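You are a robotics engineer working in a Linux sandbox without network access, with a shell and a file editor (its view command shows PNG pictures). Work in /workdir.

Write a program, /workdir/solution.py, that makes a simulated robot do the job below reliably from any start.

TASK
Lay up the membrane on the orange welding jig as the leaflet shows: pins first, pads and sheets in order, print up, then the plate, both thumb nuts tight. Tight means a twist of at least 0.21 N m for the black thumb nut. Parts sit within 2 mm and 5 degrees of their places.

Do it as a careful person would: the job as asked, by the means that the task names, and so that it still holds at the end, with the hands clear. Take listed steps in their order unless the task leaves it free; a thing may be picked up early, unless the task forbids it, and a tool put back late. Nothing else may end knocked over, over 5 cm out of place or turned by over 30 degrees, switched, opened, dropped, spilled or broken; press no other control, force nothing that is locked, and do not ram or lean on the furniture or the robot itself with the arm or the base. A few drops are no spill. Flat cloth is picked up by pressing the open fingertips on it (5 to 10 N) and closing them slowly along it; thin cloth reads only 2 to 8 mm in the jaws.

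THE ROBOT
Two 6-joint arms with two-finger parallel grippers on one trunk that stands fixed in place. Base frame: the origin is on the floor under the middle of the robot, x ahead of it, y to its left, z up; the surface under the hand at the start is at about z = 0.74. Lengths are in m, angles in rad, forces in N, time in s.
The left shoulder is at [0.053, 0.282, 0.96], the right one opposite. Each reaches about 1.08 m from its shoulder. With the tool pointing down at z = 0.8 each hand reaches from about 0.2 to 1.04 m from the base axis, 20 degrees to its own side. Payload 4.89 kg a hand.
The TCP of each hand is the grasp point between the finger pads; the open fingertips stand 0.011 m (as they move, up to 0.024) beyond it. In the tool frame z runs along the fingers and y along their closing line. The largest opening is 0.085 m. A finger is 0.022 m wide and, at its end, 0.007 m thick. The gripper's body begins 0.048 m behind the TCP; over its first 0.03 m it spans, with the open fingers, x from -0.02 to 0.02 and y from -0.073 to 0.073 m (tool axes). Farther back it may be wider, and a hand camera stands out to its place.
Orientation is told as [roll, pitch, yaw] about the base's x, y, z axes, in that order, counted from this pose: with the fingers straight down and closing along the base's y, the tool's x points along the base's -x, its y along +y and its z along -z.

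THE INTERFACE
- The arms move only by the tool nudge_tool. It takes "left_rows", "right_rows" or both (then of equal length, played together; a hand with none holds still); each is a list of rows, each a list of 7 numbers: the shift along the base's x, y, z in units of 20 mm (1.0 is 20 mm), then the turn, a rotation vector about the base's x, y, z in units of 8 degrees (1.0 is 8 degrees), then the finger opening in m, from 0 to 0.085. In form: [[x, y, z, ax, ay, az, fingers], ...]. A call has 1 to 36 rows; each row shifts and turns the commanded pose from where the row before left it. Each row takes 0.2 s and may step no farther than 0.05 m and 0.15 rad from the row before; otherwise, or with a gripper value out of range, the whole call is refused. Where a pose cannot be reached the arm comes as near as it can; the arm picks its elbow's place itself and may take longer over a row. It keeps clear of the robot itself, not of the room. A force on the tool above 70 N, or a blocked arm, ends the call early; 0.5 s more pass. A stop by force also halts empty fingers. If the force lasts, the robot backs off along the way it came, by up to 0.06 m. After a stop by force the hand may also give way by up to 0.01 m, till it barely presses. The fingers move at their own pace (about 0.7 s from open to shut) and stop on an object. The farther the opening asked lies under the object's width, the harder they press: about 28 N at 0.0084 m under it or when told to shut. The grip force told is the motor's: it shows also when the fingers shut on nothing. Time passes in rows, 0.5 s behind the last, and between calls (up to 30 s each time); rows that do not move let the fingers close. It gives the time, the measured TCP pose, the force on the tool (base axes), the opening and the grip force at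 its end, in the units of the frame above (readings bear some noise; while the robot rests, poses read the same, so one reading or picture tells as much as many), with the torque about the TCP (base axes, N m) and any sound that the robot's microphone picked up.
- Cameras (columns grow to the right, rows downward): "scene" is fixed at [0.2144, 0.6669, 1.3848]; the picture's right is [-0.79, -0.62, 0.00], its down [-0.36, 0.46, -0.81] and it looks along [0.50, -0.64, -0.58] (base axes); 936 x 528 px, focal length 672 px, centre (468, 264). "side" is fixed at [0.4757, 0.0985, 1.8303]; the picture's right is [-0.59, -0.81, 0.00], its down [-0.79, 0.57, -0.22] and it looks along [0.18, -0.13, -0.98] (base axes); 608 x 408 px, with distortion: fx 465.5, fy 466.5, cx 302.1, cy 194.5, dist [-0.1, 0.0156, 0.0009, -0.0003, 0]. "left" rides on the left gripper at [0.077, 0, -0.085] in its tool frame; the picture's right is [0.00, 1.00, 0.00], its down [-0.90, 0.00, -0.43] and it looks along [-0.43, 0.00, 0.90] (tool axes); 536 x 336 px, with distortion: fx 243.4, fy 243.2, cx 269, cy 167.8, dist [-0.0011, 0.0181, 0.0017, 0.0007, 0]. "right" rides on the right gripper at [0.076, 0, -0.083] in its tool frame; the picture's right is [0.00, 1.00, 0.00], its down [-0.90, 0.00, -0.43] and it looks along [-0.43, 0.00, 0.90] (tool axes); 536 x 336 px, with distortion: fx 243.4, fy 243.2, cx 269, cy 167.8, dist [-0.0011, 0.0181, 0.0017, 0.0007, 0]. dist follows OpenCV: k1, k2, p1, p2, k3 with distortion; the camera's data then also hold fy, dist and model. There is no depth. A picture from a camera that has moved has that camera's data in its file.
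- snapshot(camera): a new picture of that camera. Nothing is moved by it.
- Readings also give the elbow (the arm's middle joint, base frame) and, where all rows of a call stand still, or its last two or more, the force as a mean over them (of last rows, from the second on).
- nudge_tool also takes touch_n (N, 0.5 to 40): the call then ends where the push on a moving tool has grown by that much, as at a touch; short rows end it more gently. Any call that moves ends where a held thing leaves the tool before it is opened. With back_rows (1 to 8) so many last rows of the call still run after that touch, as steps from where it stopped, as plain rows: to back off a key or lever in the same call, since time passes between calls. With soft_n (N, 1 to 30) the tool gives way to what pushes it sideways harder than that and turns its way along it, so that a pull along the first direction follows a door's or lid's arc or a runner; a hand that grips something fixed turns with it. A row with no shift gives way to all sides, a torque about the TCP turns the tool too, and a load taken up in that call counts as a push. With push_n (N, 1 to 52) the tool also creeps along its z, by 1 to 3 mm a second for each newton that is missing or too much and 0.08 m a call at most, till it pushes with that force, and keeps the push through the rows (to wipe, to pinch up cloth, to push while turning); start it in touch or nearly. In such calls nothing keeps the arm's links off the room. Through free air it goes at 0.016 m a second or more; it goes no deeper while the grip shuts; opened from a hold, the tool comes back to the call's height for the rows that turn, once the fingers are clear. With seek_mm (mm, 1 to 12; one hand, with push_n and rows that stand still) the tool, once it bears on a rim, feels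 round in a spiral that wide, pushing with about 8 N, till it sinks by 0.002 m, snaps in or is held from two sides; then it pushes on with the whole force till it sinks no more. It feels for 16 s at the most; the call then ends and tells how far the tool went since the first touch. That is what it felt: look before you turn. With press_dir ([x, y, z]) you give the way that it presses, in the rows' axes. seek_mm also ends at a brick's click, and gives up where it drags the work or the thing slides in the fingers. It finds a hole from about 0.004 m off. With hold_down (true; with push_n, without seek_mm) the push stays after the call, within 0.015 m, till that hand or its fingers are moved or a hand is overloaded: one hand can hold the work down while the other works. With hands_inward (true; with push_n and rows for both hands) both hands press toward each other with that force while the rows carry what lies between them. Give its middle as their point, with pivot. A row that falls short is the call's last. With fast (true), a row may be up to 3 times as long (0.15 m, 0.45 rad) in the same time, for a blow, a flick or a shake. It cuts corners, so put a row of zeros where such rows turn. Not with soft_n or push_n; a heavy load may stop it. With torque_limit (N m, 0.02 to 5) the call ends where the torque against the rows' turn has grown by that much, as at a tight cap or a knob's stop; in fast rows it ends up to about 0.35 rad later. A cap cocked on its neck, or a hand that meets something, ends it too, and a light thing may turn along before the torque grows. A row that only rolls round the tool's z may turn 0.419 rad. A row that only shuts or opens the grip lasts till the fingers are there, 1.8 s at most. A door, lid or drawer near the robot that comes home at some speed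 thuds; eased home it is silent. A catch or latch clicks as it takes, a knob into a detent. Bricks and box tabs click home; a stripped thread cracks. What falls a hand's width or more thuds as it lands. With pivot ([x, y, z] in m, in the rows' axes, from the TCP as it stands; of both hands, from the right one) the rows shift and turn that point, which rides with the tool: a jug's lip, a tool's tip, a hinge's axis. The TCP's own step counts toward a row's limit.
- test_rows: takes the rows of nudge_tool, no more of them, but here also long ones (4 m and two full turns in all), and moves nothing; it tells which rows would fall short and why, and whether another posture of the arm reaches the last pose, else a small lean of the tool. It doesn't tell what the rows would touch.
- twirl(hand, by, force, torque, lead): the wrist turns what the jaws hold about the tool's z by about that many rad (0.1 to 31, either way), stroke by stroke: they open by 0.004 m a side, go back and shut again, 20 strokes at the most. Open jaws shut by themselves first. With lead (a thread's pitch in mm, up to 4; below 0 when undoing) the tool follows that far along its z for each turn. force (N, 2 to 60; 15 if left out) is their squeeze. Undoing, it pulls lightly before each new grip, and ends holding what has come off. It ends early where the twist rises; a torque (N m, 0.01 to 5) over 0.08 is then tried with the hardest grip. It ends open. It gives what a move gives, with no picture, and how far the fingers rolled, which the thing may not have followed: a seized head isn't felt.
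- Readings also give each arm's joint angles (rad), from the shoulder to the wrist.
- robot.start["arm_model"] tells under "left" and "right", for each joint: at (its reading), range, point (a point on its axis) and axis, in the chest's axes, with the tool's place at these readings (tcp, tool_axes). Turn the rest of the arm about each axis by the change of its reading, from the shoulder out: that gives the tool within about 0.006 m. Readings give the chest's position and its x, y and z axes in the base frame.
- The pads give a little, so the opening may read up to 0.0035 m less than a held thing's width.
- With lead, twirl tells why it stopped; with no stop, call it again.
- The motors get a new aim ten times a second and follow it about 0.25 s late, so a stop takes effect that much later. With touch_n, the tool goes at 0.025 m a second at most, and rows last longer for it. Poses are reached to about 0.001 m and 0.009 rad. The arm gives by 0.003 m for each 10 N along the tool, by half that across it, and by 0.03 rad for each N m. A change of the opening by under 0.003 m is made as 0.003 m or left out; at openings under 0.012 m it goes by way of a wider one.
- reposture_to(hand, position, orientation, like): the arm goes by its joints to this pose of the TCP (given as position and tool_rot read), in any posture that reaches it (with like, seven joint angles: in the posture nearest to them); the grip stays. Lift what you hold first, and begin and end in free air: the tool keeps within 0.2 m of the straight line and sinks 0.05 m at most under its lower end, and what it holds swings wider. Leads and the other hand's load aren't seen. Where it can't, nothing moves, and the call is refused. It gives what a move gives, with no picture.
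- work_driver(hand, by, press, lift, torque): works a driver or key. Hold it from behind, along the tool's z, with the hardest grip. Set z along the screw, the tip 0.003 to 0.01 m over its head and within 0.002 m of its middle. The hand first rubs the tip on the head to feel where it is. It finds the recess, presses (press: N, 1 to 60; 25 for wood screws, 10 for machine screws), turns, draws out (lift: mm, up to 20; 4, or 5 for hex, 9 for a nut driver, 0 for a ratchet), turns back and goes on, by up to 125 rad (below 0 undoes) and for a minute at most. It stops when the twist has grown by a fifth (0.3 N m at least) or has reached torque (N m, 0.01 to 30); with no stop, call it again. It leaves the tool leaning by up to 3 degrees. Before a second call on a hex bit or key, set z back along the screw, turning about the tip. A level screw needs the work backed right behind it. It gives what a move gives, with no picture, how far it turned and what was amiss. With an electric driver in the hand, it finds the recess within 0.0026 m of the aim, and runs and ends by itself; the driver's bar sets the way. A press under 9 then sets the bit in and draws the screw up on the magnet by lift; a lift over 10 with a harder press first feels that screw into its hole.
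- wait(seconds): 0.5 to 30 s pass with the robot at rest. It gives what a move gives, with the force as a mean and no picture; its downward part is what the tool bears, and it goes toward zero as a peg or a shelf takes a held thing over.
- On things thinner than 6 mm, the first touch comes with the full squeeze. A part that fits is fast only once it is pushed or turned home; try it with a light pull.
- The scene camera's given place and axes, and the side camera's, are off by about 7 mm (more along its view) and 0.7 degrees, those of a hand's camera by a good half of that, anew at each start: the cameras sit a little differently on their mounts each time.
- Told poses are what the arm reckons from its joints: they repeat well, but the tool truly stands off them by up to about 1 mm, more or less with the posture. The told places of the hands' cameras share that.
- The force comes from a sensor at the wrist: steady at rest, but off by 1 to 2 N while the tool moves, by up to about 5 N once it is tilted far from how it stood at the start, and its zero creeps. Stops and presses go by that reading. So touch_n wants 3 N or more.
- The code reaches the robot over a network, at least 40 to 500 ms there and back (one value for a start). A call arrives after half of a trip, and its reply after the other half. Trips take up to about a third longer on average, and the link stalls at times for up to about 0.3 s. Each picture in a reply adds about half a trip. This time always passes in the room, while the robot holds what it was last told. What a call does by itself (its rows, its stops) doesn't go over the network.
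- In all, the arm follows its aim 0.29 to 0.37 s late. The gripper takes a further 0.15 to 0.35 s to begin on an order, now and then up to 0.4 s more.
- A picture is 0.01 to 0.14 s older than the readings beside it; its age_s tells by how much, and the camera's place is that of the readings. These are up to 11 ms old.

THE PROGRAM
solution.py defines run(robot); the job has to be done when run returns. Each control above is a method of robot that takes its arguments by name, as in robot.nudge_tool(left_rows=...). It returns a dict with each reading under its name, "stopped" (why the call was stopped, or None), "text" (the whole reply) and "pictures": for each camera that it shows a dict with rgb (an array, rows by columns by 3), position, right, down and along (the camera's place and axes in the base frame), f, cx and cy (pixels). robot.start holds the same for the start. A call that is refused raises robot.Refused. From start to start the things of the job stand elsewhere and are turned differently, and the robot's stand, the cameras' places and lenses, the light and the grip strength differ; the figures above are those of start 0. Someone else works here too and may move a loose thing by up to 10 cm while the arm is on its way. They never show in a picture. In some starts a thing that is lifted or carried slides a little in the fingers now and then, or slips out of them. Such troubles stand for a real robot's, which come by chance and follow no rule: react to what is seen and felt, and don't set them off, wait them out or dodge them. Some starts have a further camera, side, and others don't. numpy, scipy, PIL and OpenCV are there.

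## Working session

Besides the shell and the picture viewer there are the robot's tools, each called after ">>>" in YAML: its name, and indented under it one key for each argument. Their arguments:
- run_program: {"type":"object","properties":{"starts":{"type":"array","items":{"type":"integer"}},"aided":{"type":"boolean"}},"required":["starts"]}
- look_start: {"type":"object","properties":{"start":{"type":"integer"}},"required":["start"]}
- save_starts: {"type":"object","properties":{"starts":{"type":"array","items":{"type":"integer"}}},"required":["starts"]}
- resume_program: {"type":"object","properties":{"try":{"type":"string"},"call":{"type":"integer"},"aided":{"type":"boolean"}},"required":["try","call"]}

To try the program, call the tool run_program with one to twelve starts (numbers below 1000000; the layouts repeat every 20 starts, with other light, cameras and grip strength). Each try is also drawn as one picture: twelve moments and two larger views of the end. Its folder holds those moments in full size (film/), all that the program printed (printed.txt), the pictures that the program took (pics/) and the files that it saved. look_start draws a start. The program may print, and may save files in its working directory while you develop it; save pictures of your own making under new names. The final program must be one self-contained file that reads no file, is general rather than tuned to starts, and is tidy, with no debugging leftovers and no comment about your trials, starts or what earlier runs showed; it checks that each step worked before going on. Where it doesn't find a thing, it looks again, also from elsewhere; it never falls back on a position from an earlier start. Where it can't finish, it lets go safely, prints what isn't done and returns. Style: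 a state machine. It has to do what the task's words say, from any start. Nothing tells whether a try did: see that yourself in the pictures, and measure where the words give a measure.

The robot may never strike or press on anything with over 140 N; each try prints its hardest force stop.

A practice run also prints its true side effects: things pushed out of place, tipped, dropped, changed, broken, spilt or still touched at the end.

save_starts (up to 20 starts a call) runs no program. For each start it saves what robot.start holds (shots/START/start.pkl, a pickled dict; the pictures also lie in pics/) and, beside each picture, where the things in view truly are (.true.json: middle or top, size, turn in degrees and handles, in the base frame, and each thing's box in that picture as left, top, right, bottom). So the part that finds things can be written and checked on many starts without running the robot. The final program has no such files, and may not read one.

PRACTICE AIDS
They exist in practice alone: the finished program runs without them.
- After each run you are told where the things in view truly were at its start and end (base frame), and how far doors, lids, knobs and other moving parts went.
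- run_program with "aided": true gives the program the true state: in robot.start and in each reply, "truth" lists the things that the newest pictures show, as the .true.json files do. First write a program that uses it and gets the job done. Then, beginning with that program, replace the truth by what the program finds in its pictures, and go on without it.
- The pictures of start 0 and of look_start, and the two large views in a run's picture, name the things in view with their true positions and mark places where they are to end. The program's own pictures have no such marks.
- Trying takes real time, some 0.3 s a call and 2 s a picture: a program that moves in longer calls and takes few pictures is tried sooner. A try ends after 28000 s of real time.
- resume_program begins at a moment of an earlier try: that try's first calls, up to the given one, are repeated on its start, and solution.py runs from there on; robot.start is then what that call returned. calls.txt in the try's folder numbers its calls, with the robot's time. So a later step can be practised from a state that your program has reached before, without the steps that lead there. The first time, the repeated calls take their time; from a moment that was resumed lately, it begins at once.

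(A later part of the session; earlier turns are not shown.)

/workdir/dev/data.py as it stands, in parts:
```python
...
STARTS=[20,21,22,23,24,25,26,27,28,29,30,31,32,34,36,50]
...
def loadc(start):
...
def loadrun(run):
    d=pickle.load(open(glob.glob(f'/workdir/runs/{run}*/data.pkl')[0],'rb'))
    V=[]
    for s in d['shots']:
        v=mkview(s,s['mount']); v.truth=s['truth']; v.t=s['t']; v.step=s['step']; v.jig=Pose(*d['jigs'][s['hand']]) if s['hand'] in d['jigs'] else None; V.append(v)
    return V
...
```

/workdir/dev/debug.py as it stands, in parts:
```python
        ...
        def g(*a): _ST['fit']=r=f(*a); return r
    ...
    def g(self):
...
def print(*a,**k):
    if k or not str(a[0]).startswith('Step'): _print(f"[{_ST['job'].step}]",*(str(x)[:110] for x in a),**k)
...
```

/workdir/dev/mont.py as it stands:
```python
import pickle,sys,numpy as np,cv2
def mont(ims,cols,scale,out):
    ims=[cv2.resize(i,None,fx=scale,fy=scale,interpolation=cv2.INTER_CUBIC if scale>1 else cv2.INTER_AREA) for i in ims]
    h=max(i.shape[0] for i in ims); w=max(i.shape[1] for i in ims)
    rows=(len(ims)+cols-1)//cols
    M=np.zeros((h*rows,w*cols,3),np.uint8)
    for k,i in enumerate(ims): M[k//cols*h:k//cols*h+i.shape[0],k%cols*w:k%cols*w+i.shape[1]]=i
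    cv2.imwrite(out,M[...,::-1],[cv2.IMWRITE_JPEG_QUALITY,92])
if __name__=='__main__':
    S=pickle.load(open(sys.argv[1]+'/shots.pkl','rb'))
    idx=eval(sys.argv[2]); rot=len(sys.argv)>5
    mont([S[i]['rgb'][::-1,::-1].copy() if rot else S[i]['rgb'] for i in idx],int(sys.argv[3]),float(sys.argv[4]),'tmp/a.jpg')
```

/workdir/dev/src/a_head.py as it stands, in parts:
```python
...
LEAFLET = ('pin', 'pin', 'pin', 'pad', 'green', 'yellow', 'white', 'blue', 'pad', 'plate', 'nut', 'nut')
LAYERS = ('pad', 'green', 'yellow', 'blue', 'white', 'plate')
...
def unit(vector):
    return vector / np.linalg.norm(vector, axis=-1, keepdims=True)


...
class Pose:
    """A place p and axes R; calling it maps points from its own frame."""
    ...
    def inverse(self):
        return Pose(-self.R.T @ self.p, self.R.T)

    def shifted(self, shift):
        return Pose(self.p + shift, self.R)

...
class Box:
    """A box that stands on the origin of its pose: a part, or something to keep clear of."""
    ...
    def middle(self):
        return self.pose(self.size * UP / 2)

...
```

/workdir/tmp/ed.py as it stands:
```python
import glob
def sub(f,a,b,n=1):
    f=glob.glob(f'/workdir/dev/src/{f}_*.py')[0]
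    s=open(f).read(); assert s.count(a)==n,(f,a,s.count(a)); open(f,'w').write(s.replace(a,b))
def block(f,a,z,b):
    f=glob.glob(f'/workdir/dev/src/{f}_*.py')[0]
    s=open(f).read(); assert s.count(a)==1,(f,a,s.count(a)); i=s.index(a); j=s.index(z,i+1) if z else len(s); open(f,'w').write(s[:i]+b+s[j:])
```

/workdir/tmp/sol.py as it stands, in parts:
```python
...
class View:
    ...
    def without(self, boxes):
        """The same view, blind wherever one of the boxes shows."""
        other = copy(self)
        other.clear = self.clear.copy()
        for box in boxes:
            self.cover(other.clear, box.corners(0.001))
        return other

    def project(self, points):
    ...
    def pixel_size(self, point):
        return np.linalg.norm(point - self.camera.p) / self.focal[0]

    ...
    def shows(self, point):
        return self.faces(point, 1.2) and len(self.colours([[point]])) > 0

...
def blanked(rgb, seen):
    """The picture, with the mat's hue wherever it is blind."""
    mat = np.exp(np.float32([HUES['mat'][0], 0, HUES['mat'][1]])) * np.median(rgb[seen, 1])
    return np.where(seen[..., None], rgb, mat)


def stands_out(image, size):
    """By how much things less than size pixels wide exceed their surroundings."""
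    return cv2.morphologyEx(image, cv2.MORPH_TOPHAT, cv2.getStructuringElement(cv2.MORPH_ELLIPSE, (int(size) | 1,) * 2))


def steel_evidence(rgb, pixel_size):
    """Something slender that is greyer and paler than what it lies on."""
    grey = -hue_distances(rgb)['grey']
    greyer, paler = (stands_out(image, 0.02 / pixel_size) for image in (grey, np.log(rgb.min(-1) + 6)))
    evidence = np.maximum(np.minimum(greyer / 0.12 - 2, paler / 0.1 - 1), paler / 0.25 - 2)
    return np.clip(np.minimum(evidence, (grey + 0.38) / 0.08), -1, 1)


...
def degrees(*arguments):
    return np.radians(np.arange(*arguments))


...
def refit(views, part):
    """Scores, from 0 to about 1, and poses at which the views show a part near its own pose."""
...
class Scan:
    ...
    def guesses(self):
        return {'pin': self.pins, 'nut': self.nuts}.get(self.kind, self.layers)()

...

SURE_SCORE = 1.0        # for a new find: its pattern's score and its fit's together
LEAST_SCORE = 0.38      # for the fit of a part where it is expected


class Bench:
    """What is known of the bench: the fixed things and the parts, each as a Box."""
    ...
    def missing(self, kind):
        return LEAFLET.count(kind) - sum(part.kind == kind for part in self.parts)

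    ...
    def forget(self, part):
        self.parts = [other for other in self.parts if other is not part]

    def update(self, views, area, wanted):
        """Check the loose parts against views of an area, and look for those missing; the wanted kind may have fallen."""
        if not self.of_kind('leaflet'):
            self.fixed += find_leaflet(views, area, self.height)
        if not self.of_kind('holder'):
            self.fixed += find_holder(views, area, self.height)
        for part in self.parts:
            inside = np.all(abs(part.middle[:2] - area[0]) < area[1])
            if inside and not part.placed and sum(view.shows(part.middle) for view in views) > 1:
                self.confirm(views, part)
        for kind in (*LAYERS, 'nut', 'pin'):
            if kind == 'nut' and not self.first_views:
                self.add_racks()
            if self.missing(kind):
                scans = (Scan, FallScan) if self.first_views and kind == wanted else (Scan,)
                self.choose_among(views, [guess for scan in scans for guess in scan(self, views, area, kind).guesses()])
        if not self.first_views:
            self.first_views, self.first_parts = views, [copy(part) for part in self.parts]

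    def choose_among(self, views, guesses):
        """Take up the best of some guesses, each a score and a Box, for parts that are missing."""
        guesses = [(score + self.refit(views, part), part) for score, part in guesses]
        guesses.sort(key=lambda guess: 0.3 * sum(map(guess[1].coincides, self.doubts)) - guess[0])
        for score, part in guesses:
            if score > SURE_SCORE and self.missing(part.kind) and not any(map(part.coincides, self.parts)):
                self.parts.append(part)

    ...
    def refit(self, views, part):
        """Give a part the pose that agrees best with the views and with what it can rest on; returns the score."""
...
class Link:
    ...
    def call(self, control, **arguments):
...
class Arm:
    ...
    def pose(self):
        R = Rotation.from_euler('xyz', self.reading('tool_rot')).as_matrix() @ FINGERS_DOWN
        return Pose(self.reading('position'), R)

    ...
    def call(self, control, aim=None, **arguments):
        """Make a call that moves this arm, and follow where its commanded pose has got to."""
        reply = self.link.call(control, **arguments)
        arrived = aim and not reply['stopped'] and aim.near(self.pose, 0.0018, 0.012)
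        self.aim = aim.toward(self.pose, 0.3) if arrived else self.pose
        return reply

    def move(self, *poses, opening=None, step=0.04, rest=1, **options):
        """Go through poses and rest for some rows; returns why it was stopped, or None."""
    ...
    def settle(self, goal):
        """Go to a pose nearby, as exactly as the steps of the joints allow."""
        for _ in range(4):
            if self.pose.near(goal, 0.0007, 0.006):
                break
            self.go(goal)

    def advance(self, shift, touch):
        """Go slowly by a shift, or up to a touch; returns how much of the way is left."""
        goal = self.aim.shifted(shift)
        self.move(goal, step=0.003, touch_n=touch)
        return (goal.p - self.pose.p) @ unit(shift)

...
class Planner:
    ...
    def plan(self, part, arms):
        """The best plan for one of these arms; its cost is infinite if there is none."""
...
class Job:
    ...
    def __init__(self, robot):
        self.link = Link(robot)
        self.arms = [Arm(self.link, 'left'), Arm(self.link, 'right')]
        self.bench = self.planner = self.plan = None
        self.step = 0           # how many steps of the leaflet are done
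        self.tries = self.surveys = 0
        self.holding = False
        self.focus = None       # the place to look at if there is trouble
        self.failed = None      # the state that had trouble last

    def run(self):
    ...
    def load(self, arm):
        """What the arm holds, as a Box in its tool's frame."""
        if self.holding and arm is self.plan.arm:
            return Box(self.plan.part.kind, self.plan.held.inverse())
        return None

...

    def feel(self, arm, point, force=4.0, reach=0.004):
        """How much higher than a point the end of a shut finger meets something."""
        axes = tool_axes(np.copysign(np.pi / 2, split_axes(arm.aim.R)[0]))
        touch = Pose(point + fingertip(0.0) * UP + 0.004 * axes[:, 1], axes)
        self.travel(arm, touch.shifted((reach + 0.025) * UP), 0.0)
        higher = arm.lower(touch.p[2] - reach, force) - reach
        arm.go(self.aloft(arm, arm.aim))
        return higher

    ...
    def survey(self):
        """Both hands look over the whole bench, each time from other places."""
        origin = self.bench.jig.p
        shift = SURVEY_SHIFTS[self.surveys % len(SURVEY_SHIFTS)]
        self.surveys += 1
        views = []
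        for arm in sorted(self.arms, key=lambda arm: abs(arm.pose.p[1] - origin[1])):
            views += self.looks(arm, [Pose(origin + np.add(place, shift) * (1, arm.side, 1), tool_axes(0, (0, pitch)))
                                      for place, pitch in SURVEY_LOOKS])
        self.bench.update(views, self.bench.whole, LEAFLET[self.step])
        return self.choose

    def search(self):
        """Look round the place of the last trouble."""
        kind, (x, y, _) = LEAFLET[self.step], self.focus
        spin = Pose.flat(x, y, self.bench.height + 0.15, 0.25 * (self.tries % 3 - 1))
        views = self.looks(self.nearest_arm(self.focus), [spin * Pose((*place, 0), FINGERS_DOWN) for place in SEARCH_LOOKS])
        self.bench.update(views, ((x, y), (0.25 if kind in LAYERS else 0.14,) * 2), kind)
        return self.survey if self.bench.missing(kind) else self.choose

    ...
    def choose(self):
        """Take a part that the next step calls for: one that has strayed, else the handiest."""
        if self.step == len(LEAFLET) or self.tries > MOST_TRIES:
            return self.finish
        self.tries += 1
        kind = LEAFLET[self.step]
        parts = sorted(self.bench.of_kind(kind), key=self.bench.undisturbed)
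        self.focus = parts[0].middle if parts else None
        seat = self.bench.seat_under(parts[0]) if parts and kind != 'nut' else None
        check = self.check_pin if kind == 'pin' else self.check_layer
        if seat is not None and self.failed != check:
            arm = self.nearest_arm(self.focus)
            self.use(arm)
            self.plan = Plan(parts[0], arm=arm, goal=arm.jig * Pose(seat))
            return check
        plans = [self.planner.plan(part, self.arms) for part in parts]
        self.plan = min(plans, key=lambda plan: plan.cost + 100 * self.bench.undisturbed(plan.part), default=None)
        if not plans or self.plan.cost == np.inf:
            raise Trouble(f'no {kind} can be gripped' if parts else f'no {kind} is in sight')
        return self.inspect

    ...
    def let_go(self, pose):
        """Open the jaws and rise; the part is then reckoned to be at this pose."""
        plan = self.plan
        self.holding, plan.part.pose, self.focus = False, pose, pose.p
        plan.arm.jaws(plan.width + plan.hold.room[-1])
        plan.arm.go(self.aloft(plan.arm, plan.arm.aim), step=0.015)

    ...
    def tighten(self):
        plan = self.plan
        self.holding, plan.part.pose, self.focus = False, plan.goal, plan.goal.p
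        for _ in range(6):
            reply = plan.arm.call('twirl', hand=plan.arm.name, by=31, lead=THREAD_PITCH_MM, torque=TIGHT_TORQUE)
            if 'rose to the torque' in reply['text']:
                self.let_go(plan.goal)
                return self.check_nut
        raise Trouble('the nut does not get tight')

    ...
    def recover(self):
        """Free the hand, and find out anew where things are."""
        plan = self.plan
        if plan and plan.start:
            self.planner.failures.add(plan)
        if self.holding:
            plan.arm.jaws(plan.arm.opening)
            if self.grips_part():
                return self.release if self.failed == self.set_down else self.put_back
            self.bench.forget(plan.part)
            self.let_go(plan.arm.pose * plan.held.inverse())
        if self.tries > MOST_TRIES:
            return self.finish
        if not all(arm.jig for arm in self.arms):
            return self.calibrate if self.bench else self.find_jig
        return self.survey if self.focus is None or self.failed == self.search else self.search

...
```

```bash
cd /workdir && cat tmp/v7.py; echo ------; cat tmp/u7.py; echo -----; cat tmp/u8.py; echo ----; cat tmp/p1.py; echo ----; cat tmp/p2.py; echo ---; cat tmp/drops.py; echo; cat tmp/v4.py; echo ---; cat tmp/v19.py; ls __pycache__ tmp/__pycache__ 2>/dev/null
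```

```text
# stats of standing-pin fits: true vs decoys
from data import *
rng=np.random.default_rng(0)
def groups(V,tag):
    G=[];last=-9
    for i,v in enumerate(V):
        if v.tag==tag:
            if i-last>1 or (G and len(G[-1])==3 and tag=='inspect'): G.append([])
            G[-1].append(v); last=i
    return G
if __name__=='__main__':
  fn='/workdir/tmp/pin_groups.pkl'
  if not os.path.exists(fn):
    out=[]
    for r in sorted(glob.glob('/workdir/runs/01[89]*/data.pkl')):
        V=loadrun(r.split('/')[-2])
        for g in groups(V,'inspect'):
            if g[0].step<3:
                for v in g: v.rgb=v.rgb.astype(np.uint8); v.clear=v.clear.astype(np.uint8)
                out.append((r.split('/')[-2],g))
    pickle.dump(out,open(fn,'wb'))
  tr=[];de=[];PT=[]
  for r,g in pickle.load(open(fn,'rb')):
    for v in g: v.rgb=v.rgb.astype(np.float32); v.clear=v.clear.astype(np.float32)
    at=g[-1].tool((0,0,0.11))
    T=[t for v in g for t in v.truth if 'register' in t['name']]
    if not T: continue
    t=min(T,key=lambda t:np.linalg.norm((at-t['centre'])[:2]))
    if t['tilt']<10 and np.linalg.norm((at-t['centre'])[:2])<.02:
        for k in range(4):
            p=Box.about('pin',Pose(t['centre']+rng.normal(0,(.0018,.0018,.0015))))
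            s,pose=max(refit(g,p),key=lambda x:x[0]);; tr.append((round(s,2),round(np.linalg.norm((Box('pin',pose).middle-t['centre'])[:2])*1000,1),r))
    for k in range(10):
        c=np.r_[at[:2]+rng.uniform(-.06,.06,2),rng.choice([.7545,.766,.783])]
        if min(np.linalg.norm((c-t['centre'])[:2]) for t in T)>.007:
            de.append((round(max(x[0] for x in refit(g,Box.about("pin",Pose(c)))),2),r,(c-g[0].jig.p).round(3)))
  print(len(tr),np.percentile([t[0] for t in tr],[0,2,5,10,25,50]),np.percentile([t[1] for t in tr],[50,90,98,100]),sorted(tr)[:8])
  print(len(de),np.percentile([t[0] for t in de],[50,90,95,99,100]),sorted(de,key=lambda d:-d[0])[:6])
------
from data import *
import time
from drops import drops
def terr(T,part):
    kind=part.kind; L=[t for t in T if kind in t['name'] and (kind=='pin')==('register' in t['name'])]
    return round(min(np.linalg.norm(part.middle-t['centre']) for t in L)*1000,1) if L else None
LOG=[]
def look_for(self, scan):
    if not self.missing(scan.kind): return
    G=[(score,self.refit(scan.views, part), part) for score, part in scan.guesses()]
    for a,b_,part in sorted(G,key=lambda g:-g[0]-g[1]):
        co=any(map(part.coincides, self.parts)); ok=a+b_>SURE_SCORE and self.missing(part.kind) and not co
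        if ok: self.parts.append(part)
        if not co: LOG.append((type(scan).__name__,bool(ok),round(float(a),2),round(float(b_),2),part))
Bench.look_for=look_for
def first(V):
    W=[v for v in V if v.tag=='survey'][:14]
    b=Bench(Pose((W[0].jig.p+W[-1].jig.p)/2,W[0].jig.R)); b.update(W,b.whole,'pin'); return b
if __name__=='__main__':
  for s in STARTS:
    J,V,T=loadc(s); t=time.time(); LOG.clear(); b=first(V)
    print(s,f'{time.time()-t:.0f}s',len(b.fixed),'missing',[k for k in set(LEAFLET) if b.missing(k)],' '.join(f"{p.kind[:2]}{'L' if not p.upright else ''}:{a+c:.2f}/{terr(T,p)}" for _,ok,a,c,p in LOG if ok),'| rej',[(p.kind,round(a+c,2),terr(T,p)) for _,ok,a,c,p in LOG if not ok and a+c>.8])
-----
from u7 import *
import sys
def truths(T,kind): return [t for t in T if kind in t['name'] and (kind=='pin')==('register' in t['name'])]
for s in map(int,sys.argv[1:]):
    D=drops((s,)); 
    if not D: continue
    b=first(D[0]['all']); print(s,'missing',[k for k in set(LEAFLET) if b.missing(k)])
    for d in D:
        kind=d['kind']; T=d['search'][-1].truth
        own=b.of_kind(kind); L=truths(T,kind)
        if not own or not L: print('  skip',kind); continue
        gone=max(own,key=lambda p:min(np.linalg.norm(p.middle-t['centre']) for t in L))
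        if len(own)+0>0 and b.missing(kind)==0: b.forget(gone)
        LOG.clear(); t=time.time(); n0=set(map(id,b.parts))
        r=0.25 if kind in LAYERS else 0.14
        b.update(d['search'],(d['at'][:2],(r,r)),kind)
        lost=len(n0-set(map(id,b.parts)))
        new=[(w[0],round(a+c,2),p) for w,ok,a,c,p in LOG if ok]
        def e(p): return round(np.linalg.norm(p.middle-d['to'])*1000,1)
        out=f"  {kind} to {(d['to']-d['jig'].p).round(3)} tilt {d['tilt']} {time.time()-t:.0f}s lost{lost} new {[(w,p.kind,sc,e(p),round(np.degrees(p.pose.tilt))) for w,sc,p in new]} rej {[(w[0],p.kind,round(a+c,2),e(p)) for w,ok,a,c,p in LOG if not ok and a+c>.85]}"
        for w,sc,p in new:
            if d['close'] and p.kind==kind:
                sc=b.refit(d['close'],p); out+=f" close {sc:.2f} {e(p)} {np.degrees(p.pose.tilt):.0f}"
        print(out.replace('np.float64',''))
----
from u7 import *
import sys,types
def arms(jig,s=0):
    st=pickle.load(open(f'/workdir/shots/{s}/start.pkl','rb')); link=Link(types.SimpleNamespace(start=st))
    A=[Arm(link,'left'),Arm(link,'right')]
    for a in A: a.jig=jig
    return A
def part(p): return f"{p.kind} {p.middle.round(3)} tilt {np.degrees(p.pose.tilt):.0f}"
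def desc(p):
    if p.grip is None: return f"{part(p.part)} NO GRIP"
    t=p.start*p.grip; g=p.goal*p.grip
    return f"{part(p.part)} {p.arm.name} c{p.cost:.1f} o{p.opening:.3f}{' PRESS' if p.pressing else ''} g{(p.grip.p*1000).round()} ang{np.degrees(split_axes(t.R)).round()} -> {'seat' if p.rest is None else f'rest{p.rest:.1f}'} {p.goal.p.round(3)} ang{np.degrees(split_axes(g.R)).round()}"
def cached(s):
    fn=f'/workdir/tmp/b2_{s}.pkl'
    if not os.path.exists(fn):
        J,V,T=loadc(s); b=first(V); b.first_views=[]; pickle.dump(b,open(fn,'wb'))
    return pickle.load(open(fn,'rb'))
if __name__=='__main__':
  for s in map(int,sys.argv[1:]):
    b=cached(s); A=arms(b.jig,s%20); P=Planner(b); print('start',s)
    for kind in LEAFLET:
        if not b.of_kind(kind): print('   none',kind); continue
        for k in range(4):
            t=time.time(); plans=[P.plan(p,A) for p in b.of_kind(kind)]; p=min(plans,key=lambda p:p.cost+100*b.undisturbed(p.part))
            if p.cost>2.2 or time.time()-t>4 or s==20: print('  ',desc(p),f'{time.time()-t:.1f}s')
            if p.cost==np.inf: break
            p.part.pose=p.goal
            if p.rest is None: p.part.placed=True; break
----
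from p1 import *
def truths(T,kind): return [t for t in T if kind in t['name'] and (kind=='pin')==('register' in t['name'])]
for s in map(int,sys.argv[1:]):
    D=drops((s,)); b0=first(D[0]['all']); A=arms(b0.jig,s%20); print(s)
    for d in D:
        b=copy(b0); b.parts=[copy(p) for p in b0.parts]; b.doubts=[]; P=Planner(b)
        kind=d['kind']; T=d['search'][-1].truth; own=b.of_kind(kind); L=truths(T,kind)
        if not own or not L: continue
        gone=max(own,key=lambda p:min(np.linalg.norm(p.middle-t['centre']) for t in L)); b.forget(gone)
        if kind!='pin':
            for p,xy in zip(b.of_kind('pin'),BUSHINGS): p.pose=b.jig*Pose((*xy,PIN_SEAT)); p.placed=True
        r=0.25 if kind in LAYERS else 0.14
        b.look_for(FallScan(b,d['search'],(d['at'][:2],(r,r)),kind))
        if b.missing(kind): print('   not found',kind,(d['to']-b.jig.p).round(3),d['tilt']); continue
        q=b.parts[-1]
        if d['close'] and np.linalg.norm(q.middle-d['to'])<.01: b.refit(d['close'],q)
        out=f"  {(q.middle-b.jig.p).round(3)} yaw {np.degrees(q.pose.yaw):.0f} seat {b.seat_under(q) is not None} "
        for k in range(4):
            t=time.time(); p=P.plan(q,A); out+=('\n        ' if k else '')+desc(p)+f' {time.time()-t:.1f}s'
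            if p.cost==np.inf or p.rest is None or p.rest==0: break
            q.pose=p.goal
        print(out)
---
import re,glob,sys,numpy as np
for f in sorted(glob.glob(f'runs/{sys.argv[1]}*/log.txt')):
    L=open(f,errors='ignore').read().split('\n'); J=None
    for i,l in enumerate(L):
        m=re.search(r'cal \[\(array\(\[(.*?)\]',l)
        if m: J=np.array([float(x) for x in m[1].split(',')])
        inj='!! INJECT' in l; nat='TROUBLE' in l and 'held thing left' in l
        if inj or nat:
            if nat:
                m=re.search(r' p=\[(.*?)\]',L[i-1]); at='NAT '+l.split()[2]+' tool '+str((np.array([float(x) for x in m[1].split(',')])-J).round(3))
            else: at=l[10:]
            nxt=[x for x in L[i:i+400] if x.startswith(('   plan','   parts [')) and 'truth' in x][:1]
            out=''
            if nxt:
                m=re.search(r'truth \[(.*?)\] yaw (\S+) tilt (\S+) err \[(.*?)\]',nxt[0])
                out=f"{nxt[0].split()[1]} {(np.array([float(x) for x in m[1].split(',')])-J).round(3)} yaw {float(m[2])+90:.0f} tilt {m[3]} err {max(abs(float(x)) for x in m[4].split()):.0f} "+' '.join(re.findall(r' c\d\S+|PRESS|g\[.*?\]|seat|rest\d.\d',nxt[0]))
            print(f[9:18].strip('/l'),at,'->',out)

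from data import *
V=loadrun('019_start104')
idx=[i for i,v in enumerate(V) if v.tag=='inspect' and v.step>=10]
print(idx)
ims=[]
def crop(v,p,k=4,r=36):
    u=v.project(p); im=cv2.getRectSubPix(np.clip(v.rgb,0,255).astype(np.uint8),(2*r,2*r),(float(u[0]),float(u[1]))); return cv2.resize(im,None,fx=k,fy=k,interpolation=cv2.INTER_CUBIC)
rows=[]
for g,p in (((155,156,157),(0.872,-0.127,0.749)),((158,159,160),(0.638,-0.014,0.749))):
    rows.append(np.hstack([crop(V[i],np.array(p)) for i in g]))
    rows.append(np.hstack([cv2.cvtColor(crop(type('o',(),dict(project=V[i].project,rgb=np.dstack([brass_evidence(V[i].rgb)*127+128,nut_evidence(V[i].rgb)*127+128,0*V[i].clear])))(),np.array(p)),cv2.COLOR_RGB2BGR)[...,::-1] for i in g]))
    for s,pose in fit_tipped_nut([V[i] for i in g],Box.about('nut',Pose(p))): print(round(s,2),np.degrees(pose.tilt).round(),Box('nut',pose).middle,end=' | ')
    print()
cv2.imwrite('tmp/a.png',np.vstack([np.hstack(rows[:2]),np.hstack(rows[2:])])[...,::-1])
---
from gen import *
A=[d for d in drops() if d['kind']=='pin' and d['tilt']>80 and d['close'] and d['start']!=97]
PIN=discs((.005,-.0145),(.005,.008),(.0045,.0105),(.0027,.0145))
import gen
rng=np.random.default_rng(2)
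def pin_ev3(view):
    grey=-np.linalg.norm(hue(view.rgb)-HUES['grey'],axis=-1)
    pale=np.log(view.rgb.min(-1)+6)
    ev=np.maximum(np.minimum(tophat(grey,25)/0.12-2,tophat(pale,25)/0.1-1),tophat(pale,25)/0.25-2)
    return (np.clip(np.minimum(ev,(grey+0.38)/0.08),-1,1)*view.clear).astype(np.float32)
for ev in (pin_ev,pin_ev2,pin_ev3):
  for band,K in ((0.003,16),(0.0015,16),(0.0015,32)):
    gen.COMPASS=np.array([np.cos(np.arange(K)*2*np.pi/K+0.05),np.sin(np.arange(K)*2*np.pi/K+0.05)])
    for name in ('search','close'):
        out=[];E=[];S=[]
        for d,yaw in zip(A,TRUEYAW):
            vs=[v for v in d[name] if v.shows(d['to'])]; p=d['to']+rng.normal(0,.001,3); T=[(v,ev(v),PIN,band,1/len(vs)) for v in vs]
            s=[fit_solid(T,[Pose.flat(*p,np.radians(yaw)+e)*Pose(R=turn((0,np.pi/2,0)))],(.002,.002,.002,.1,0.0001,0.0001),count=120)[0] for e in (0,np.pi)]
            out.append(round(100*(s[0][0]-s[1][0]))); E.append(s[0][1].p-d['to']); S.append(s[0][0])
        print(ev.__name__,band,K,name,out,'rms',(np.sqrt(np.mean(np.square(E),0))*1000).round(1),'min score',round(min(S),2))
__pycache__:
solution.cpython-313.pyc
```

```bash
cd /workdir && cp -r dev/src dev/src_v3 && sed -i 's/;; /; /' tmp/v7.py && cat > tmp/u7.py <<'EOF'
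from data import *
import time
def terr(T,part):
    kind=part.kind; L=[t for t in T if kind in t['name'] and (kind=='pin')==('register' in t['name'])]
    return round(float(min(np.linalg.norm(part.middle-t['centre']) for t in L))*1000,1) if L else None
LOG=[]
def choose_among(self, views, guesses):
    G=[(score,self.refit(views, part), part) for score, part in guesses]
    G.sort(key=lambda g: 0.3 * sum(map(g[2].coincides, self.doubts)) - g[0]-g[1])
    for a,b_,part in G:
        co=any(map(part.coincides, self.parts)); ok=a+b_>SURE_SCORE and self.missing(part.kind) and not co
        if ok: self.parts.append(part)
        if not co: LOG.append(('',bool(ok),round(float(a),2),round(float(b_),2),part))
Bench.choose_among=choose_among
def first(V):
    W=[v for v in V if v.tag=='survey'][:14]
    b=Bench(Pose((W[0].jig.p+W[-1].jig.p)/2,W[0].jig.R)); b.update(W,b.whole,'pin'); return b
if __name__=='__main__':
  for s in STARTS:
    J,V,T=loadc(s); t=time.time(); LOG.clear(); b=first(V)
    print(s,f'{time.time()-t:.0f}s',len(b.fixed),'missing',[k for k in set(LEAFLET) if b.missing(k)],' '.join(f"{p.kind[:2]}{'L' if not p.upright else ''}:{a+c:.2f}/{terr(T,p)}" for _,ok,a,c,p in LOG if ok),'| rej',[(p.kind,round(a+c,2),terr(T,p)) for _,ok,a,c,p in LOG if not ok and a+c>.8],flush=True)
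EOF
(tmp/py tmp/u7.py > tmp/o1.txt 2>&1 &) ; time tmp/py tmp/v7.py; cat tmp/o1.txt
```

```text
192 [0.     0.7482 0.79   0.83   0.95   1.    ] [1.   1.79 2.1  8.  ] [(np.float64(0.0), np.float64(8.0), '018_start106'), (np.float64(0.71), np.float64(2.0), '019_start110'), (np.float64(0.71), np.float64(2.1), '019_start110'), (np.float64(0.74), np.float64(1.1), '019_start108'), (np.float64(0.75), np.float64(1.7), '019_start110'), (np.float64(0.75), np.float64(2.1), '019_start110'), (np.float64(0.76), np.float64(1.1), '019_start108'), (np.float64(0.76), np.float64(1.1), '019_start108')]
663 [0.01   0.06   0.11   0.3714 0.71  ] [(np.float64(0.71), '018_start103', array([0.11 , 0.1  , 0.043])), (np.float64(0.57), '018_start103', array([ 0.076, -0.221,  0.015])), (np.float64(0.57), '018_start103', array([ 0.079, -0.24 ,  0.043])), (np.float64(0.57), '019_start108', array([0.045, 0.248, 0.027])), (np.float64(0.57), '019_start129', array([ 0.106, -0.049,  0.015])), (np.float64(0.48), '019_start126', array([-0.045, -0.028,  0.015]))]
20 59s 18 missing [] pa:1.76/1.3 pa:1.70/0.8 gr:1.64/1.0 ye:1.71/1.0 bl:1.57/1.2 wh:1.55/1.5 pl:1.83/2.0 nu:1.73/1.3 nu:1.66/0.8 pi:1.70/2.1 pi:1.70/2.1 pi:1.61/1.6 | rej [('pin', 0.89, 221.3), ('pin', 0.81, 169.1)]
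21 37s 18 missing [] pa:1.72/1.0 pa:1.69/1.5 gr:1.57/1.5 ye:1.67/1.4 bl:1.60/1.1 wh:1.54/1.5 pl:1.68/1.5 nu:1.94/1.2 nu:1.74/0.8 pi:1.67/2.1 pi:1.61/2.1 pi:1.45/1.7 | rej [('pin', 1.0, 36.0)]
22 29s 18 missing [] pa:1.73/1.0 pa:1.73/1.6 gr:1.66/1.5 ye:1.69/0.9 bl:1.60/1.4 wh:1.48/1.8 pl:1.64/1.3 nu:1.99/1.5 nu:1.54/0.7 pi:1.65/1.6 pi:1.34/2.8 pi:1.30/2.1 | rej [('pin', 0.97, 212.1), ('pin', 0.91, 292.1)]
23 34s 18 missing [] pa:1.75/1.8 pa:1.73/1.3 gr:1.61/2.3 ye:1.70/1.3 bl:1.66/1.3 wh:1.47/2.0 pl:1.84/1.8 nu:1.84/1.2 nu:1.82/1.4 pi:1.73/1.2 pi:1.69/1.0 pi:1.65/1.9 | rej [('pin', 0.96, 263.8), ('pin', 0.81, 249.4)]
real	2m56.975s
user	1m49.979s
sys	0m21.814s
```

```bash
cd /workdir && grep -n "force" runs/019_start129/log.txt | cut -c1-420 | head; cat runs/019_start129/printed.txt | head -30; cat tmp/o1.txt
```

```text
19:   26 l nudge_tool n=20 {'touch_n': 4.0} p=[0.7698, 0.0663, 0.7922] rot=[-0.001, 0.004, -1.573] F=[0.2, 0.3, 0.7] T=[-0.04, 0.03, 0.02] w=0.0 18.6 stopped in row 17 (left hand): the force on the tool changed by as much as was asked; the commanded pose now lies on the row's line, as far along as the tool got
34:   52 r nudge_tool n=20 {'touch_n': 4.0} p=[0.7627, 0.0679, 0.7919] rot=[0.002, 0.005, 1.569] F=[-0.8, -0.4, 0.2] T=[0.06, -0.13, 0.01] w=0.0 27.8 stopped in row 17 (right hand): the force on the tool changed by as much as was asked; the commanded pose now lies on the row's line, as far along as the tool got
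94:   147 l nudge_tool n=12 {'touch_n': 4.0} p=[0.7858, 0.1498, 0.8088] rot=[-0.002, -0.002, -1.566] F=[0.0, 0.2, 0.6] T=[-0.02, 0.03, -0.01] w=0.0 28.3 stopped in row 12 (left hand): the force on the tool changed by as much as was asked; the commanded pose now lies on the row's line, as far along as the tool got
124:   182 l nudge_tool n=13 {'touch_n': 4.0} p=[0.7733, -0.014, 0.809] rot=[-0.002, 0.002, -1.576] F=[0.1, 0.3, 1.4] T=[-0.03, 0.03, 0.0] w=0.0 27.9 stopped in row 13 (left hand): the force on the tool changed by as much as was asked; the commanded pose now lies on the row's line, as far along as the tool got
148:   212 l nudge_tool n=7 {'touch_n': 3.5} p=[0.6432, 0.0252, 0.7784] rot=[-0.004, 0.201, -0.527] F=[-0.7, 0.4, 0.5] T=[-0.05, -0.1, 0.0] w=0.01 19.9 stopped in row 7 (left hand): the force on the tool changed by as much as was asked; the commanded pose now lies on the row's line, as far along as the tool got
176:   247 l nudge_tool n=12 {'touch_n': 4.0} p=[0.7536, 0.1494, 0.8089] rot=[0.002, 0.0, 1.574] F=[-0.4, -0.3, 0.5] T=[0.06, -0.02, 0.01] w=0.0 27.5 stopped in row 12 (left hand): the force on the tool changed by as much as was asked; the commanded pose now lies on the row's line, as far along as the tool got
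222:   299 r nudge_tool n=13 {'touch_n': 4.0} p=[0.7649, 0.0676, 0.7947] rot=[0.0, 0.0, 1.571] F=[-0.6, -0.2, 0.3] T=[0.0, -0.04, 0.02] w=0.0 25.2 stopped in row 13 (right hand): the force on the tool changed by as much as was asked; the commanded pose now lies on the row's line, as far along as the tool got
315:   394 r nudge_tool n=12 {'touch_n': 4.0} p=[0.773, 0.0669, 0.796] rot=[0.003, 0.0, -1.572] F=[-1.3, -0.2, -0.2] T=[0.0, -0.11, 0.01] w=0.0 16.8 stops so far: 1, the hardest at 70 N | stopped in row 12 (right hand): the force on the tool passed its limit at 70 N (the readings are from after the stop); the commanded pose is now the measured one
359:   443 l nudge_tool n=12 {'touch_n': 4.0} p=[0.7733, 0.0673, 0.7968] rot=[-0.001, -0.002, -1.572] F=[-0.2, 0.2, 1.6] T=[-0.03, -0.02, 0.02] w=0.0 24.8 stops so far: 1, the hardest at 70 N | stopped in row 12 (left hand): the force on the tool changed by as much as was asked; the commanded pose now lies on the row's line, as far along as the tool got
403:   491 r nudge_tool n=13 {'touch_n': 4.0} p=[0.7651, 0.0677, 0.7977] rot=[-0.004, -0.002, 1.573] F=[-0.6, 0.4, 0.9] T=[-0.06, -0.07, 0.01] w=0.0 24.9 stops so far: 1, the hardest at 70 N | stopped in row 13 (right hand): the force on the tool changed by as much as was asked; the commanded pose now lies on the row's line, as far along as the tool got
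[4] carry_layer: the right arm was INJECTED DROP
[9] carry_layer: the left arm was INJECTED DROP
[11] start_nut: the left arm was INJECTED DROP
steps 12 t 1129 cpu 98 injected 3
20 59s 18 missing [] pa:1.76/1.3 pa:1.70/0.8 gr:1.64/1.0 ye:1.71/1.0 bl:1.57/1.2 wh:1.55/1.5 pl:1.83/2.0 nu:1.73/1.3 nu:1.66/0.8 pi:1.70/2.1 pi:1.70/2.1 pi:1.61/1.6 | rej [('pin', 0.89, 221.3), ('pin', 0.81, 169.1)]
21 37s 18 missing [] pa:1.72/1.0 pa:1.69/1.5 gr:1.57/1.5 ye:1.67/1.4 bl:1.60/1.1 wh:1.54/1.5 pl:1.68/1.5 nu:1.94/1.2 nu:1.74/0.8 pi:1.67/2.1 pi:1.61/2.1 pi:1.45/1.7 | rej [('pin', 1.0, 36.0)]
22 29s 18 missing [] pa:1.73/1.0 pa:1.73/1.6 gr:1.66/1.5 ye:1.69/0.9 bl:1.60/1.4 wh:1.48/1.8 pl:1.64/1.3 nu:1.99/1.5 nu:1.54/0.7 pi:1.65/1.6 pi:1.34/2.8 pi:1.30/2.1 | rej [('pin', 0.97, 212.1), ('pin', 0.91, 292.1)]
23 34s 18 missing [] pa:1.75/1.8 pa:1.73/1.3 gr:1.61/2.3 ye:1.70/1.3 bl:1.66/1.3 wh:1.47/2.0 pl:1.84/1.8 nu:1.84/1.2 nu:1.82/1.4 pi:1.73/1.2 pi:1.69/1.0 pi:1.65/1.9 | rej [('pin', 0.96, 263.8), ('pin', 0.81, 249.4)]
```

```bash
cd /workdir && for d in runs/01[3-9]*; do echo -n "$(basename $d): "; grep -o "stops so far: [0-9]*, the hardest at [0-9]* N" $d/log.txt 2>/dev/null | tail -1; echo; done | grep -v '^$' | grep hardest; ls runs/019_start129; cat tmp/o1.txt | tail -n +5
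```

```text
019_start129: stops so far: 1, the hardest at 70 N
calls.txt
data.pkl
film
film.png
log.txt
pics
printed.txt
solution.py
```

```bash
cd /workdir && cat > tmp/e3.py <<'EOF'
from ed import *
sub('f','''        """Go slowly by a shift, or up to a touch; returns how much of the way is left."""
        goal = self.aim.shifted(shift)
        self.move(goal, step=0.003, touch_n=touch)
''','''        """Go by a shift, at last very slowly, or up to a touch; returns how much of the way is left."""
        goal = self.aim.shifted(shift)
        ends = [goal.shifted(-left * unit(shift)) for left in np.linspace(0.009, 0, 8) if left < np.linalg.norm(shift)]
        self.move(*ends, step=0.003, touch_n=touch)
''')
sub('h','''        for _ in range(6):
            reply = plan.arm.call('twirl',''','''        for _ in range(4):
            self.tries += 1
            reply = plan.arm.call('twirl',''')
EOF
cd tmp && python3 e3.py; cd ..; grep -h "twirl" runs/019_start1{08,16,26}/log.txt | sed 's/.*w=//' | cut -c1-260; cat tmp/o1.txt | tail -n +5
```

```text
0.0446 0.1 fingers rolled: 19.373 | strokes: 7
0.0446 0.0 fingers rolled: 15.708 | strokes: 6
0.0446 0.0 fingers rolled: 2.286 | strokes: 3 | stopped: the twist at the wrist rose to the torque asked for
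0.0449 0.0 fingers rolled: 19.548 | strokes: 7
0.0449 0.1 fingers rolled: 15.708 | strokes: 6
0.0446 0.0 fingers rolled: 2.601 | strokes: 3 | stopped: the twist at the wrist rose to the torque asked for
0.044 0.1 fingers rolled: 16.93 | strokes: 6
0.044 0.1 fingers rolled: 15.708 | strokes: 6
0.0444 0.0 fingers rolled: 5.253 | strokes: 4 | stopped: the twist at the wrist rose to the torque asked for
0.044 0.1 fingers rolled: 19.199 | strokes: 7
0.044 0.1 fingers rolled: 15.708 | strokes: 6
0.0444 0.1 fingers rolled: 2.199 | strokes: 3 | stopped: the twist at the wrist rose to the torque asked for
0.0449 0.1 fingers rolled: 19.548 | strokes: 7
0.0449 0.1 fingers rolled: 15.708 | strokes: 6
0.0445 0.1 fingers rolled: 2.635 | strokes: 4 | stopped: the twist at the wrist rose to the torque asked for
0.0445 0.1 fingers rolled: 19.548 | strokes: 7
0.0445 0.1 fingers rolled: 15.708 | strokes: 6
0.0445 0.0 fingers rolled: 2.199 | strokes: 3 | stopped: the twist at the wrist rose to the torque asked for
24 46s 18 missing [] pa:1.62/1.0 pa:1.60/1.8 gr:1.61/1.0 ye:1.50/2.0 bl:1.54/1.9 wh:1.37/1.1 pl:1.39/1.0 nu:1.86/1.0 nu:1.48/1.1 pi:1.74/2.0 pi:1.39/1.5 pi:1.36/1.6 | rej [('pin', 0.9, 158.6), ('pin', 0.88, 145.2)]
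25 32s 18 missing [] pa:1.64/1.2 pa:1.57/1.9 gr:1.45/1.4 ye:1.60/1.8 bl:1.44/1.9 wh:1.30/1.3 pl:1.46/0.7 nu:1.76/1.6 nu:1.41/1.3 pi:1.58/0.7 pi:1.54/0.7 pi:1.49/1.0 | rej [('pin', 0.87, 114.7)]
```

```bash
cd /workdir && cat > tmp/x1.py <<'EOF'
# replay of a search: python x1.py RUN first last kind x y
from u7 import *
import sys
run,a,z,kind=sys.argv[1],int(sys.argv[2]),int(sys.argv[3]),sys.argv[4]; at=np.array(list(map(float,sys.argv[5:7])))
d=pickle.load(open(glob.glob(f'/workdir/runs/{run}*/data.pkl')[0],'rb'))
V=loadrun(run); b=first(V)
b.parts=[Box(k,Pose(p,R),placed=pl) for k,p,R,pl in d['shots'][a]['parts']]
print([(p.kind,p.middle.round(3),p.placed) for p in b.parts if p.kind==kind])
LOG.clear(); r=0.25 if kind in LAYERS else 0.14
b.update(V[a:z+1],(at,(r,r)),kind)
for _,ok,s,c,p in LOG: print(ok,s,c,p.kind,p.middle.round(3),round(np.degrees(p.pose.tilt)),terr(V[z].truth,p))
EOF
grep -n "look #29\b" -B12 runs/019_start110/log.txt | cut -c1-220; tmp/py tmp/x1.py 019_start110 29 34 pin 0.88 0.03
```

```text
83-   152 l nudge_tool n=8 {'touch_n': 5.0} p=[0.837, 0.0539, 0.7793] rot=[0.0, -0.002, -0.349] F=[0.7, 0.2, 0.1] T=[-0.02, 0.1, 0.02] w=0.0241 0.0 
84-   154 l nudge_tool n=3 {} p=[0.837, 0.0539, 0.7795] rot=[0.0, -0.002, -0.349] F=[0.6, 0.3, 0.0] T=[-0.04, 0.08, 0.02] w=0.01 26.2 
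85-== 154 step 0 insert_pin
86-!! INJECT pin at [ 0.067 -0.063  0.072]
87-   160 l nudge_tool n=7 {} p=[0.8371, 0.0538, 0.8507] rot=[-0.002, -0.002, -0.349] F=[0.4, 0.5, -0.2] T=[-0.07, 0.08, 0.0] w=0.0037 0.0 
88-!! TROUBLE insert_pin the left arm was INJECTED DROP
89-== 160 step 0 recover
90-   162 l nudge_tool n=3 {} p=[0.8371, 0.0538, 0.8507] rot=[-0.002, -0.002, -0.349] F=[0.3, 0.7, -0.2] T=[-0.1, 0.07, 0.0] w=0.0037 0.0 
91-   164 l nudge_tool n=3 {} p=[0.8371, 0.0538, 0.8507] rot=[-0.002, -0.002, -0.349] F=[0.3, 0.7, -0.5] T=[-0.1, 0.06, 0.01] w=0.0155 0.1 
92-   165 l nudge_tool n=1 {} p=[0.8371, 0.0538, 0.8507] rot=[0.0, -0.002, -0.349] F=[0.6, 0.8, -0.2] T=[-0.11, 0.1, 0.0] w=0.0155 0.0 
93-== 165 step 0 search
94-   167 l nudge_tool n=6 {} p=[0.8925, 0.1193, 0.8903] rot=[-0.002, 0.002, 0.25] F=[0.4, 0.3, 0.0] T=[-0.05, 0.06, 0.01] w=0.0847 0.0 
95:   look #29
[('pin', array([0.831, 0.168, 0.754]), False), ('pin', array([0.844, 0.203, 0.745]), False)]
False 0.61 0.27 pin [0.907 0.026 0.745] 90 1.2
False 0.58 0.27 pin [0.907 0.026 0.745] 90 1.2
False 0.42 0.36 pin [ 0.808 -0.021  0.758] 0 110.7
False 0.32 0.4 pin [ 0.809 -0.02   0.76 ] 0 109.5
False 0.53 0.18 pin [ 0.747 -0.076  0.768] 90 191.9
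False 0.39 0.3 pin [ 0.809 -0.019  0.761] 0 109.8
False 0.51 0.1 pin [ 0.829 -0.077  0.746] 90 129.6
False 0.37 -0.15 pin [0.901 0.022 0.748] 0 8.2
```

```bash
cd /workdir && cat > tmp/x2.py <<'EOF'
from u7 import *
run='019_start110'
d=pickle.load(open(glob.glob(f'/workdir/runs/{run}*/data.pkl')[0],'rb'))
V=loadrun(run)
parts=[Box(k,Pose(p,R),placed=pl) for k,p,R,pl in d['shots'][29]['parts']]
pl=[p for p in parts if p.kind=='plate']; print(pl[0].middle,np.degrees(pl[0].pose.yaw))
P=np.array([0.907,0.027,0.745])
def crop(img,v,p,k=4,r=30):
    u=v.project(p); im=cv2.getRectSubPix(np.clip(img,0,255).astype(np.uint8),(2*r,2*r),(float(u[0]),float(u[1]))); return cv2.resize(im,None,fx=k,fy=k,interpolation=cv2.INTER_CUBIC)
A=[];B=[];C=[]
for v in V[29:35]:
    w=v.without(pl)
    A.append(crop(v.rgb,v,P)); e=steel_evidence(blanked(w.rgb,w.clear>0),w.pixel_size(P))*w.clear
    B.append(crop(np.dstack([e*127+128]*3),v,P)); e=steel_evidence(v.rgb,w.pixel_size(P))*v.clear; C.append(crop(np.dstack([e*127+128]*3),v,P))
    print(v.shows(P),w.shows(P))
cv2.imwrite('tmp/a.png',np.vstack([np.hstack(x) for x in (A,B,C)])[...,::-1])
EOF
tmp/py tmp/x2.py;  cat tmp/o1.txt | tail -n +7
```

```text
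[0.9402 0.1345 0.7448] -0.17779571325022675
True True
True True
True True
True True
True True
True True
26 42s 18 missing [] pa:1.73/1.0 pa:1.72/0.9 gr:1.62/0.7 ye:1.70/1.4 bl:1.68/1.2 wh:1.49/0.9 pl:1.79/0.5 nu:1.91/0.4 nu:1.34/0.8 pi:1.73/0.9 pi:1.66/1.0 pi:1.58/0.4 | rej [('pin', 0.84, 272.9), ('pin', 0.81, 129.7)]
27 52s 18 missing [] pa:1.64/1.3 pa:1.63/1.5 gr:1.61/0.9 ye:1.63/1.4 bl:1.61/1.4 wh:1.35/1.3 pl:1.71/1.5 nu:1.80/1.4 nu:1.74/0.7 pi:1.72/1.2 pi:1.51/1.3 pi:1.23/1.0 | rej [('pin', 0.94, 152.5), ('pin', 0.93, 165.1)]
```

View /workdir/tmp/a.png

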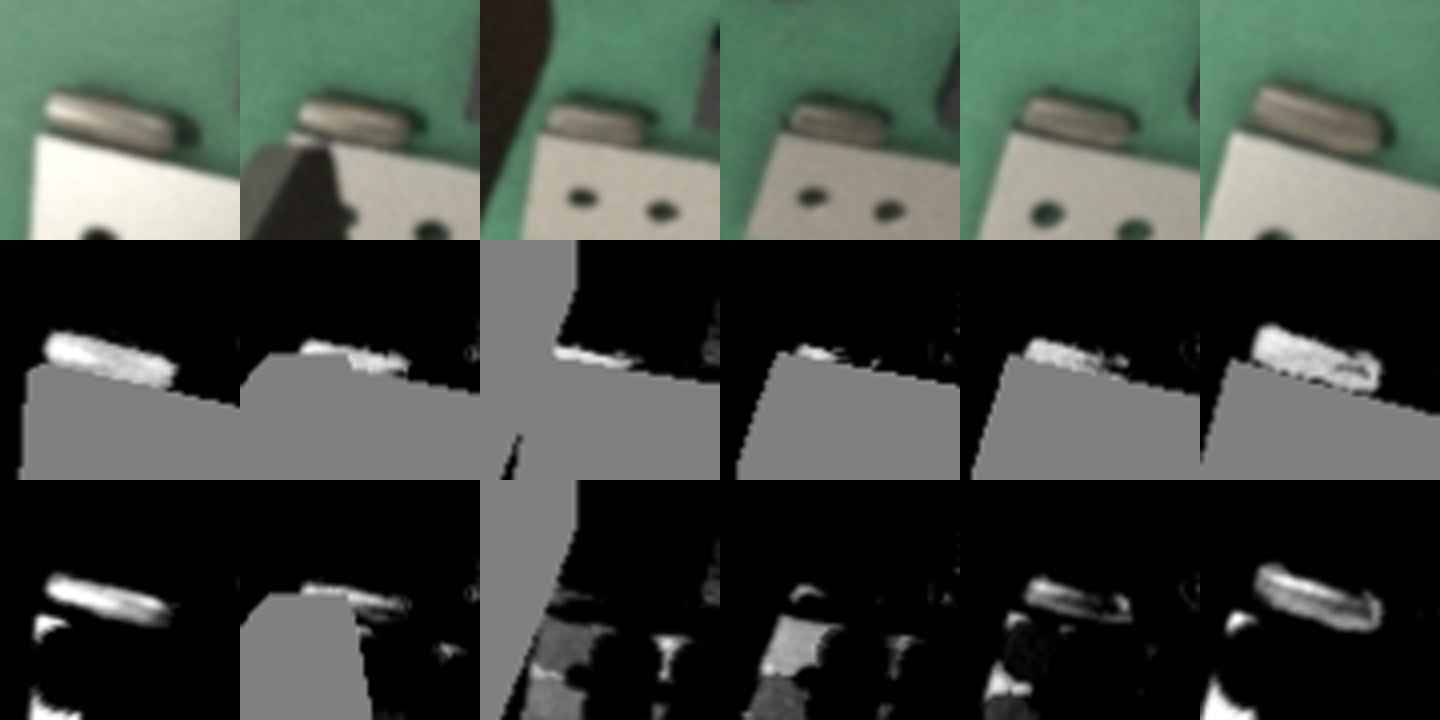

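```bash
cd /workdir && pkill -f tmp/u7.py; cat > tmp/e4.py <<'EOF'
from ed import *
sub('d','''    greyer, paler = (stands_out(image, 0.02 / pixel_size) for image in (grey, np.log(rgb.min(-1) + 6)))
''','''    greyer, *paler = (stands_out(image, 0.02 / pixel_size) for image in (grey, *np.log([rgb[..., 0] + 6, rgb[..., 2] + 6])))
    paler = np.max(paler, 0)
''')
sub('e','''SURE_SCORE = 1.0        # for a new find: its pattern's score and its fit's together
''','''SURE_SCORE = 1.0        # for a new find: its pattern's score and its fit's together
FAIR_SCORE = 0.8        # the same, for a part that is hard to find
''')
sub('e','''    def update(self, views, area, wanted):
        """Check the loose parts against views of an area, and look for those missing; the wanted kind may have fallen."""
''','''    def update(self, views, area, wanted, least):
        """Check the loose parts against views of an area, and look for those missing.

        The wanted kind may have fallen, and a find of it counts from the least score on.
        """
''')
sub('e','''                self.choose_among(views, [guess for scan in scans for guess in scan(self, views, area, kind).guesses()])
''','''                guesses = [guess for scan in scans for guess in scan(self, views, area, kind).guesses()]
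                self.choose_among(views, guesses, least if kind == wanted else SURE_SCORE)
''')
sub('e','''    def choose_among(self, views, guesses):''','''    def choose_among(self, views, guesses, least):''')
sub('e','''if score > SURE_SCORE and self.missing''','''if score > least and self.missing''')
sub('h','''        self.bench.update(views, self.bench.whole, LEAFLET[self.step])
''','''        self.take_in(views, self.bench.whole)
''')
sub('h','''        self.bench.update(views, ((x, y), (0.25 if kind in LAYERS else 0.14,) * 2), kind)
''','''        self.take_in(views, ((x, y), (0.25 if kind in LAYERS else 0.14,) * 2))
''')
sub('h','''    def feel(self, arm, point,''','''    def take_in(self, views, area):
        """Bring the bench up to date; the longer a step takes, the fainter a find may be."""
        self.bench.update(views, area, LEAFLET[self.step], np.interp(self.tries, (2, 8), (SURE_SCORE, FAIR_SCORE)))

    def feel(self, arm, point,''')
sub('h','''        self.focus = parts[0].middle if parts else None
''','''        self.focus = parts[0].middle if parts else self.lost.get(kind)
''')
sub('h','''        self.failed = None      # the state that had trouble last
''','''        self.lost = {}          # for each kind, where one last left the jaws
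        self.failed = None      # the state that had trouble last
''')
sub('h','''            self.bench.forget(plan.part)
            self.let_go(plan.arm.pose * plan.held.inverse())
        if self.tries''','''            self.bench.forget(plan.part)
            self.let_go(plan.arm.pose * plan.held.inverse())
            self.lost[plan.part.kind] = self.focus
        if self.tries''')
EOF
cd tmp && python3 e4.py; cd ..; sed -i 's/def choose_among(self, views, guesses):/def choose_among(self, views, guesses, least):/; s/a+b_>SURE_SCORE/a+b_>least/; s/b.update(W,b.whole,.pin.)/b.update(W,b.whole,"pin",1.0)/' tmp/u7.py; sed -i 's/(at,(r,r)),kind)/(at,(r,r)),kind,1.0)/' tmp/x1.py; (tmp/py tmp/u7.py > tmp/o1.txt 2>&1 &) ; sleep 3; tmp/py tmp/x1.py 019_start110 29 34 pin 0.88 0.03
```

```text
[('pin', array([0.831, 0.168, 0.754]), False), ('pin', array([0.844, 0.203, 0.745]), False)]
True 0.74 0.3 pin [0.907 0.026 0.745] 90 0.6
False 0.47 0.36 pin [ 0.808 -0.021  0.758] 0 110.7
False 0.37 0.4 pin [ 0.809 -0.02   0.76 ] 0 109.5
False 0.52 0.18 pin [ 0.747 -0.076  0.769] 90 191.9
False 0.39 0.3 pin [ 0.809 -0.019  0.761] 0 109.8
False 0.51 0.1 pin [ 0.829 -0.077  0.746] 90 129.6
False 0.34 0.11 pin [0.821 0.011 0.759] 0 88.2
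False 0.34 0.01 pin [0.899 0.025 0.753] 0 11.7
False 0.44 -0.12 pin [0.901 0.02  0.747] 0 9.3
```

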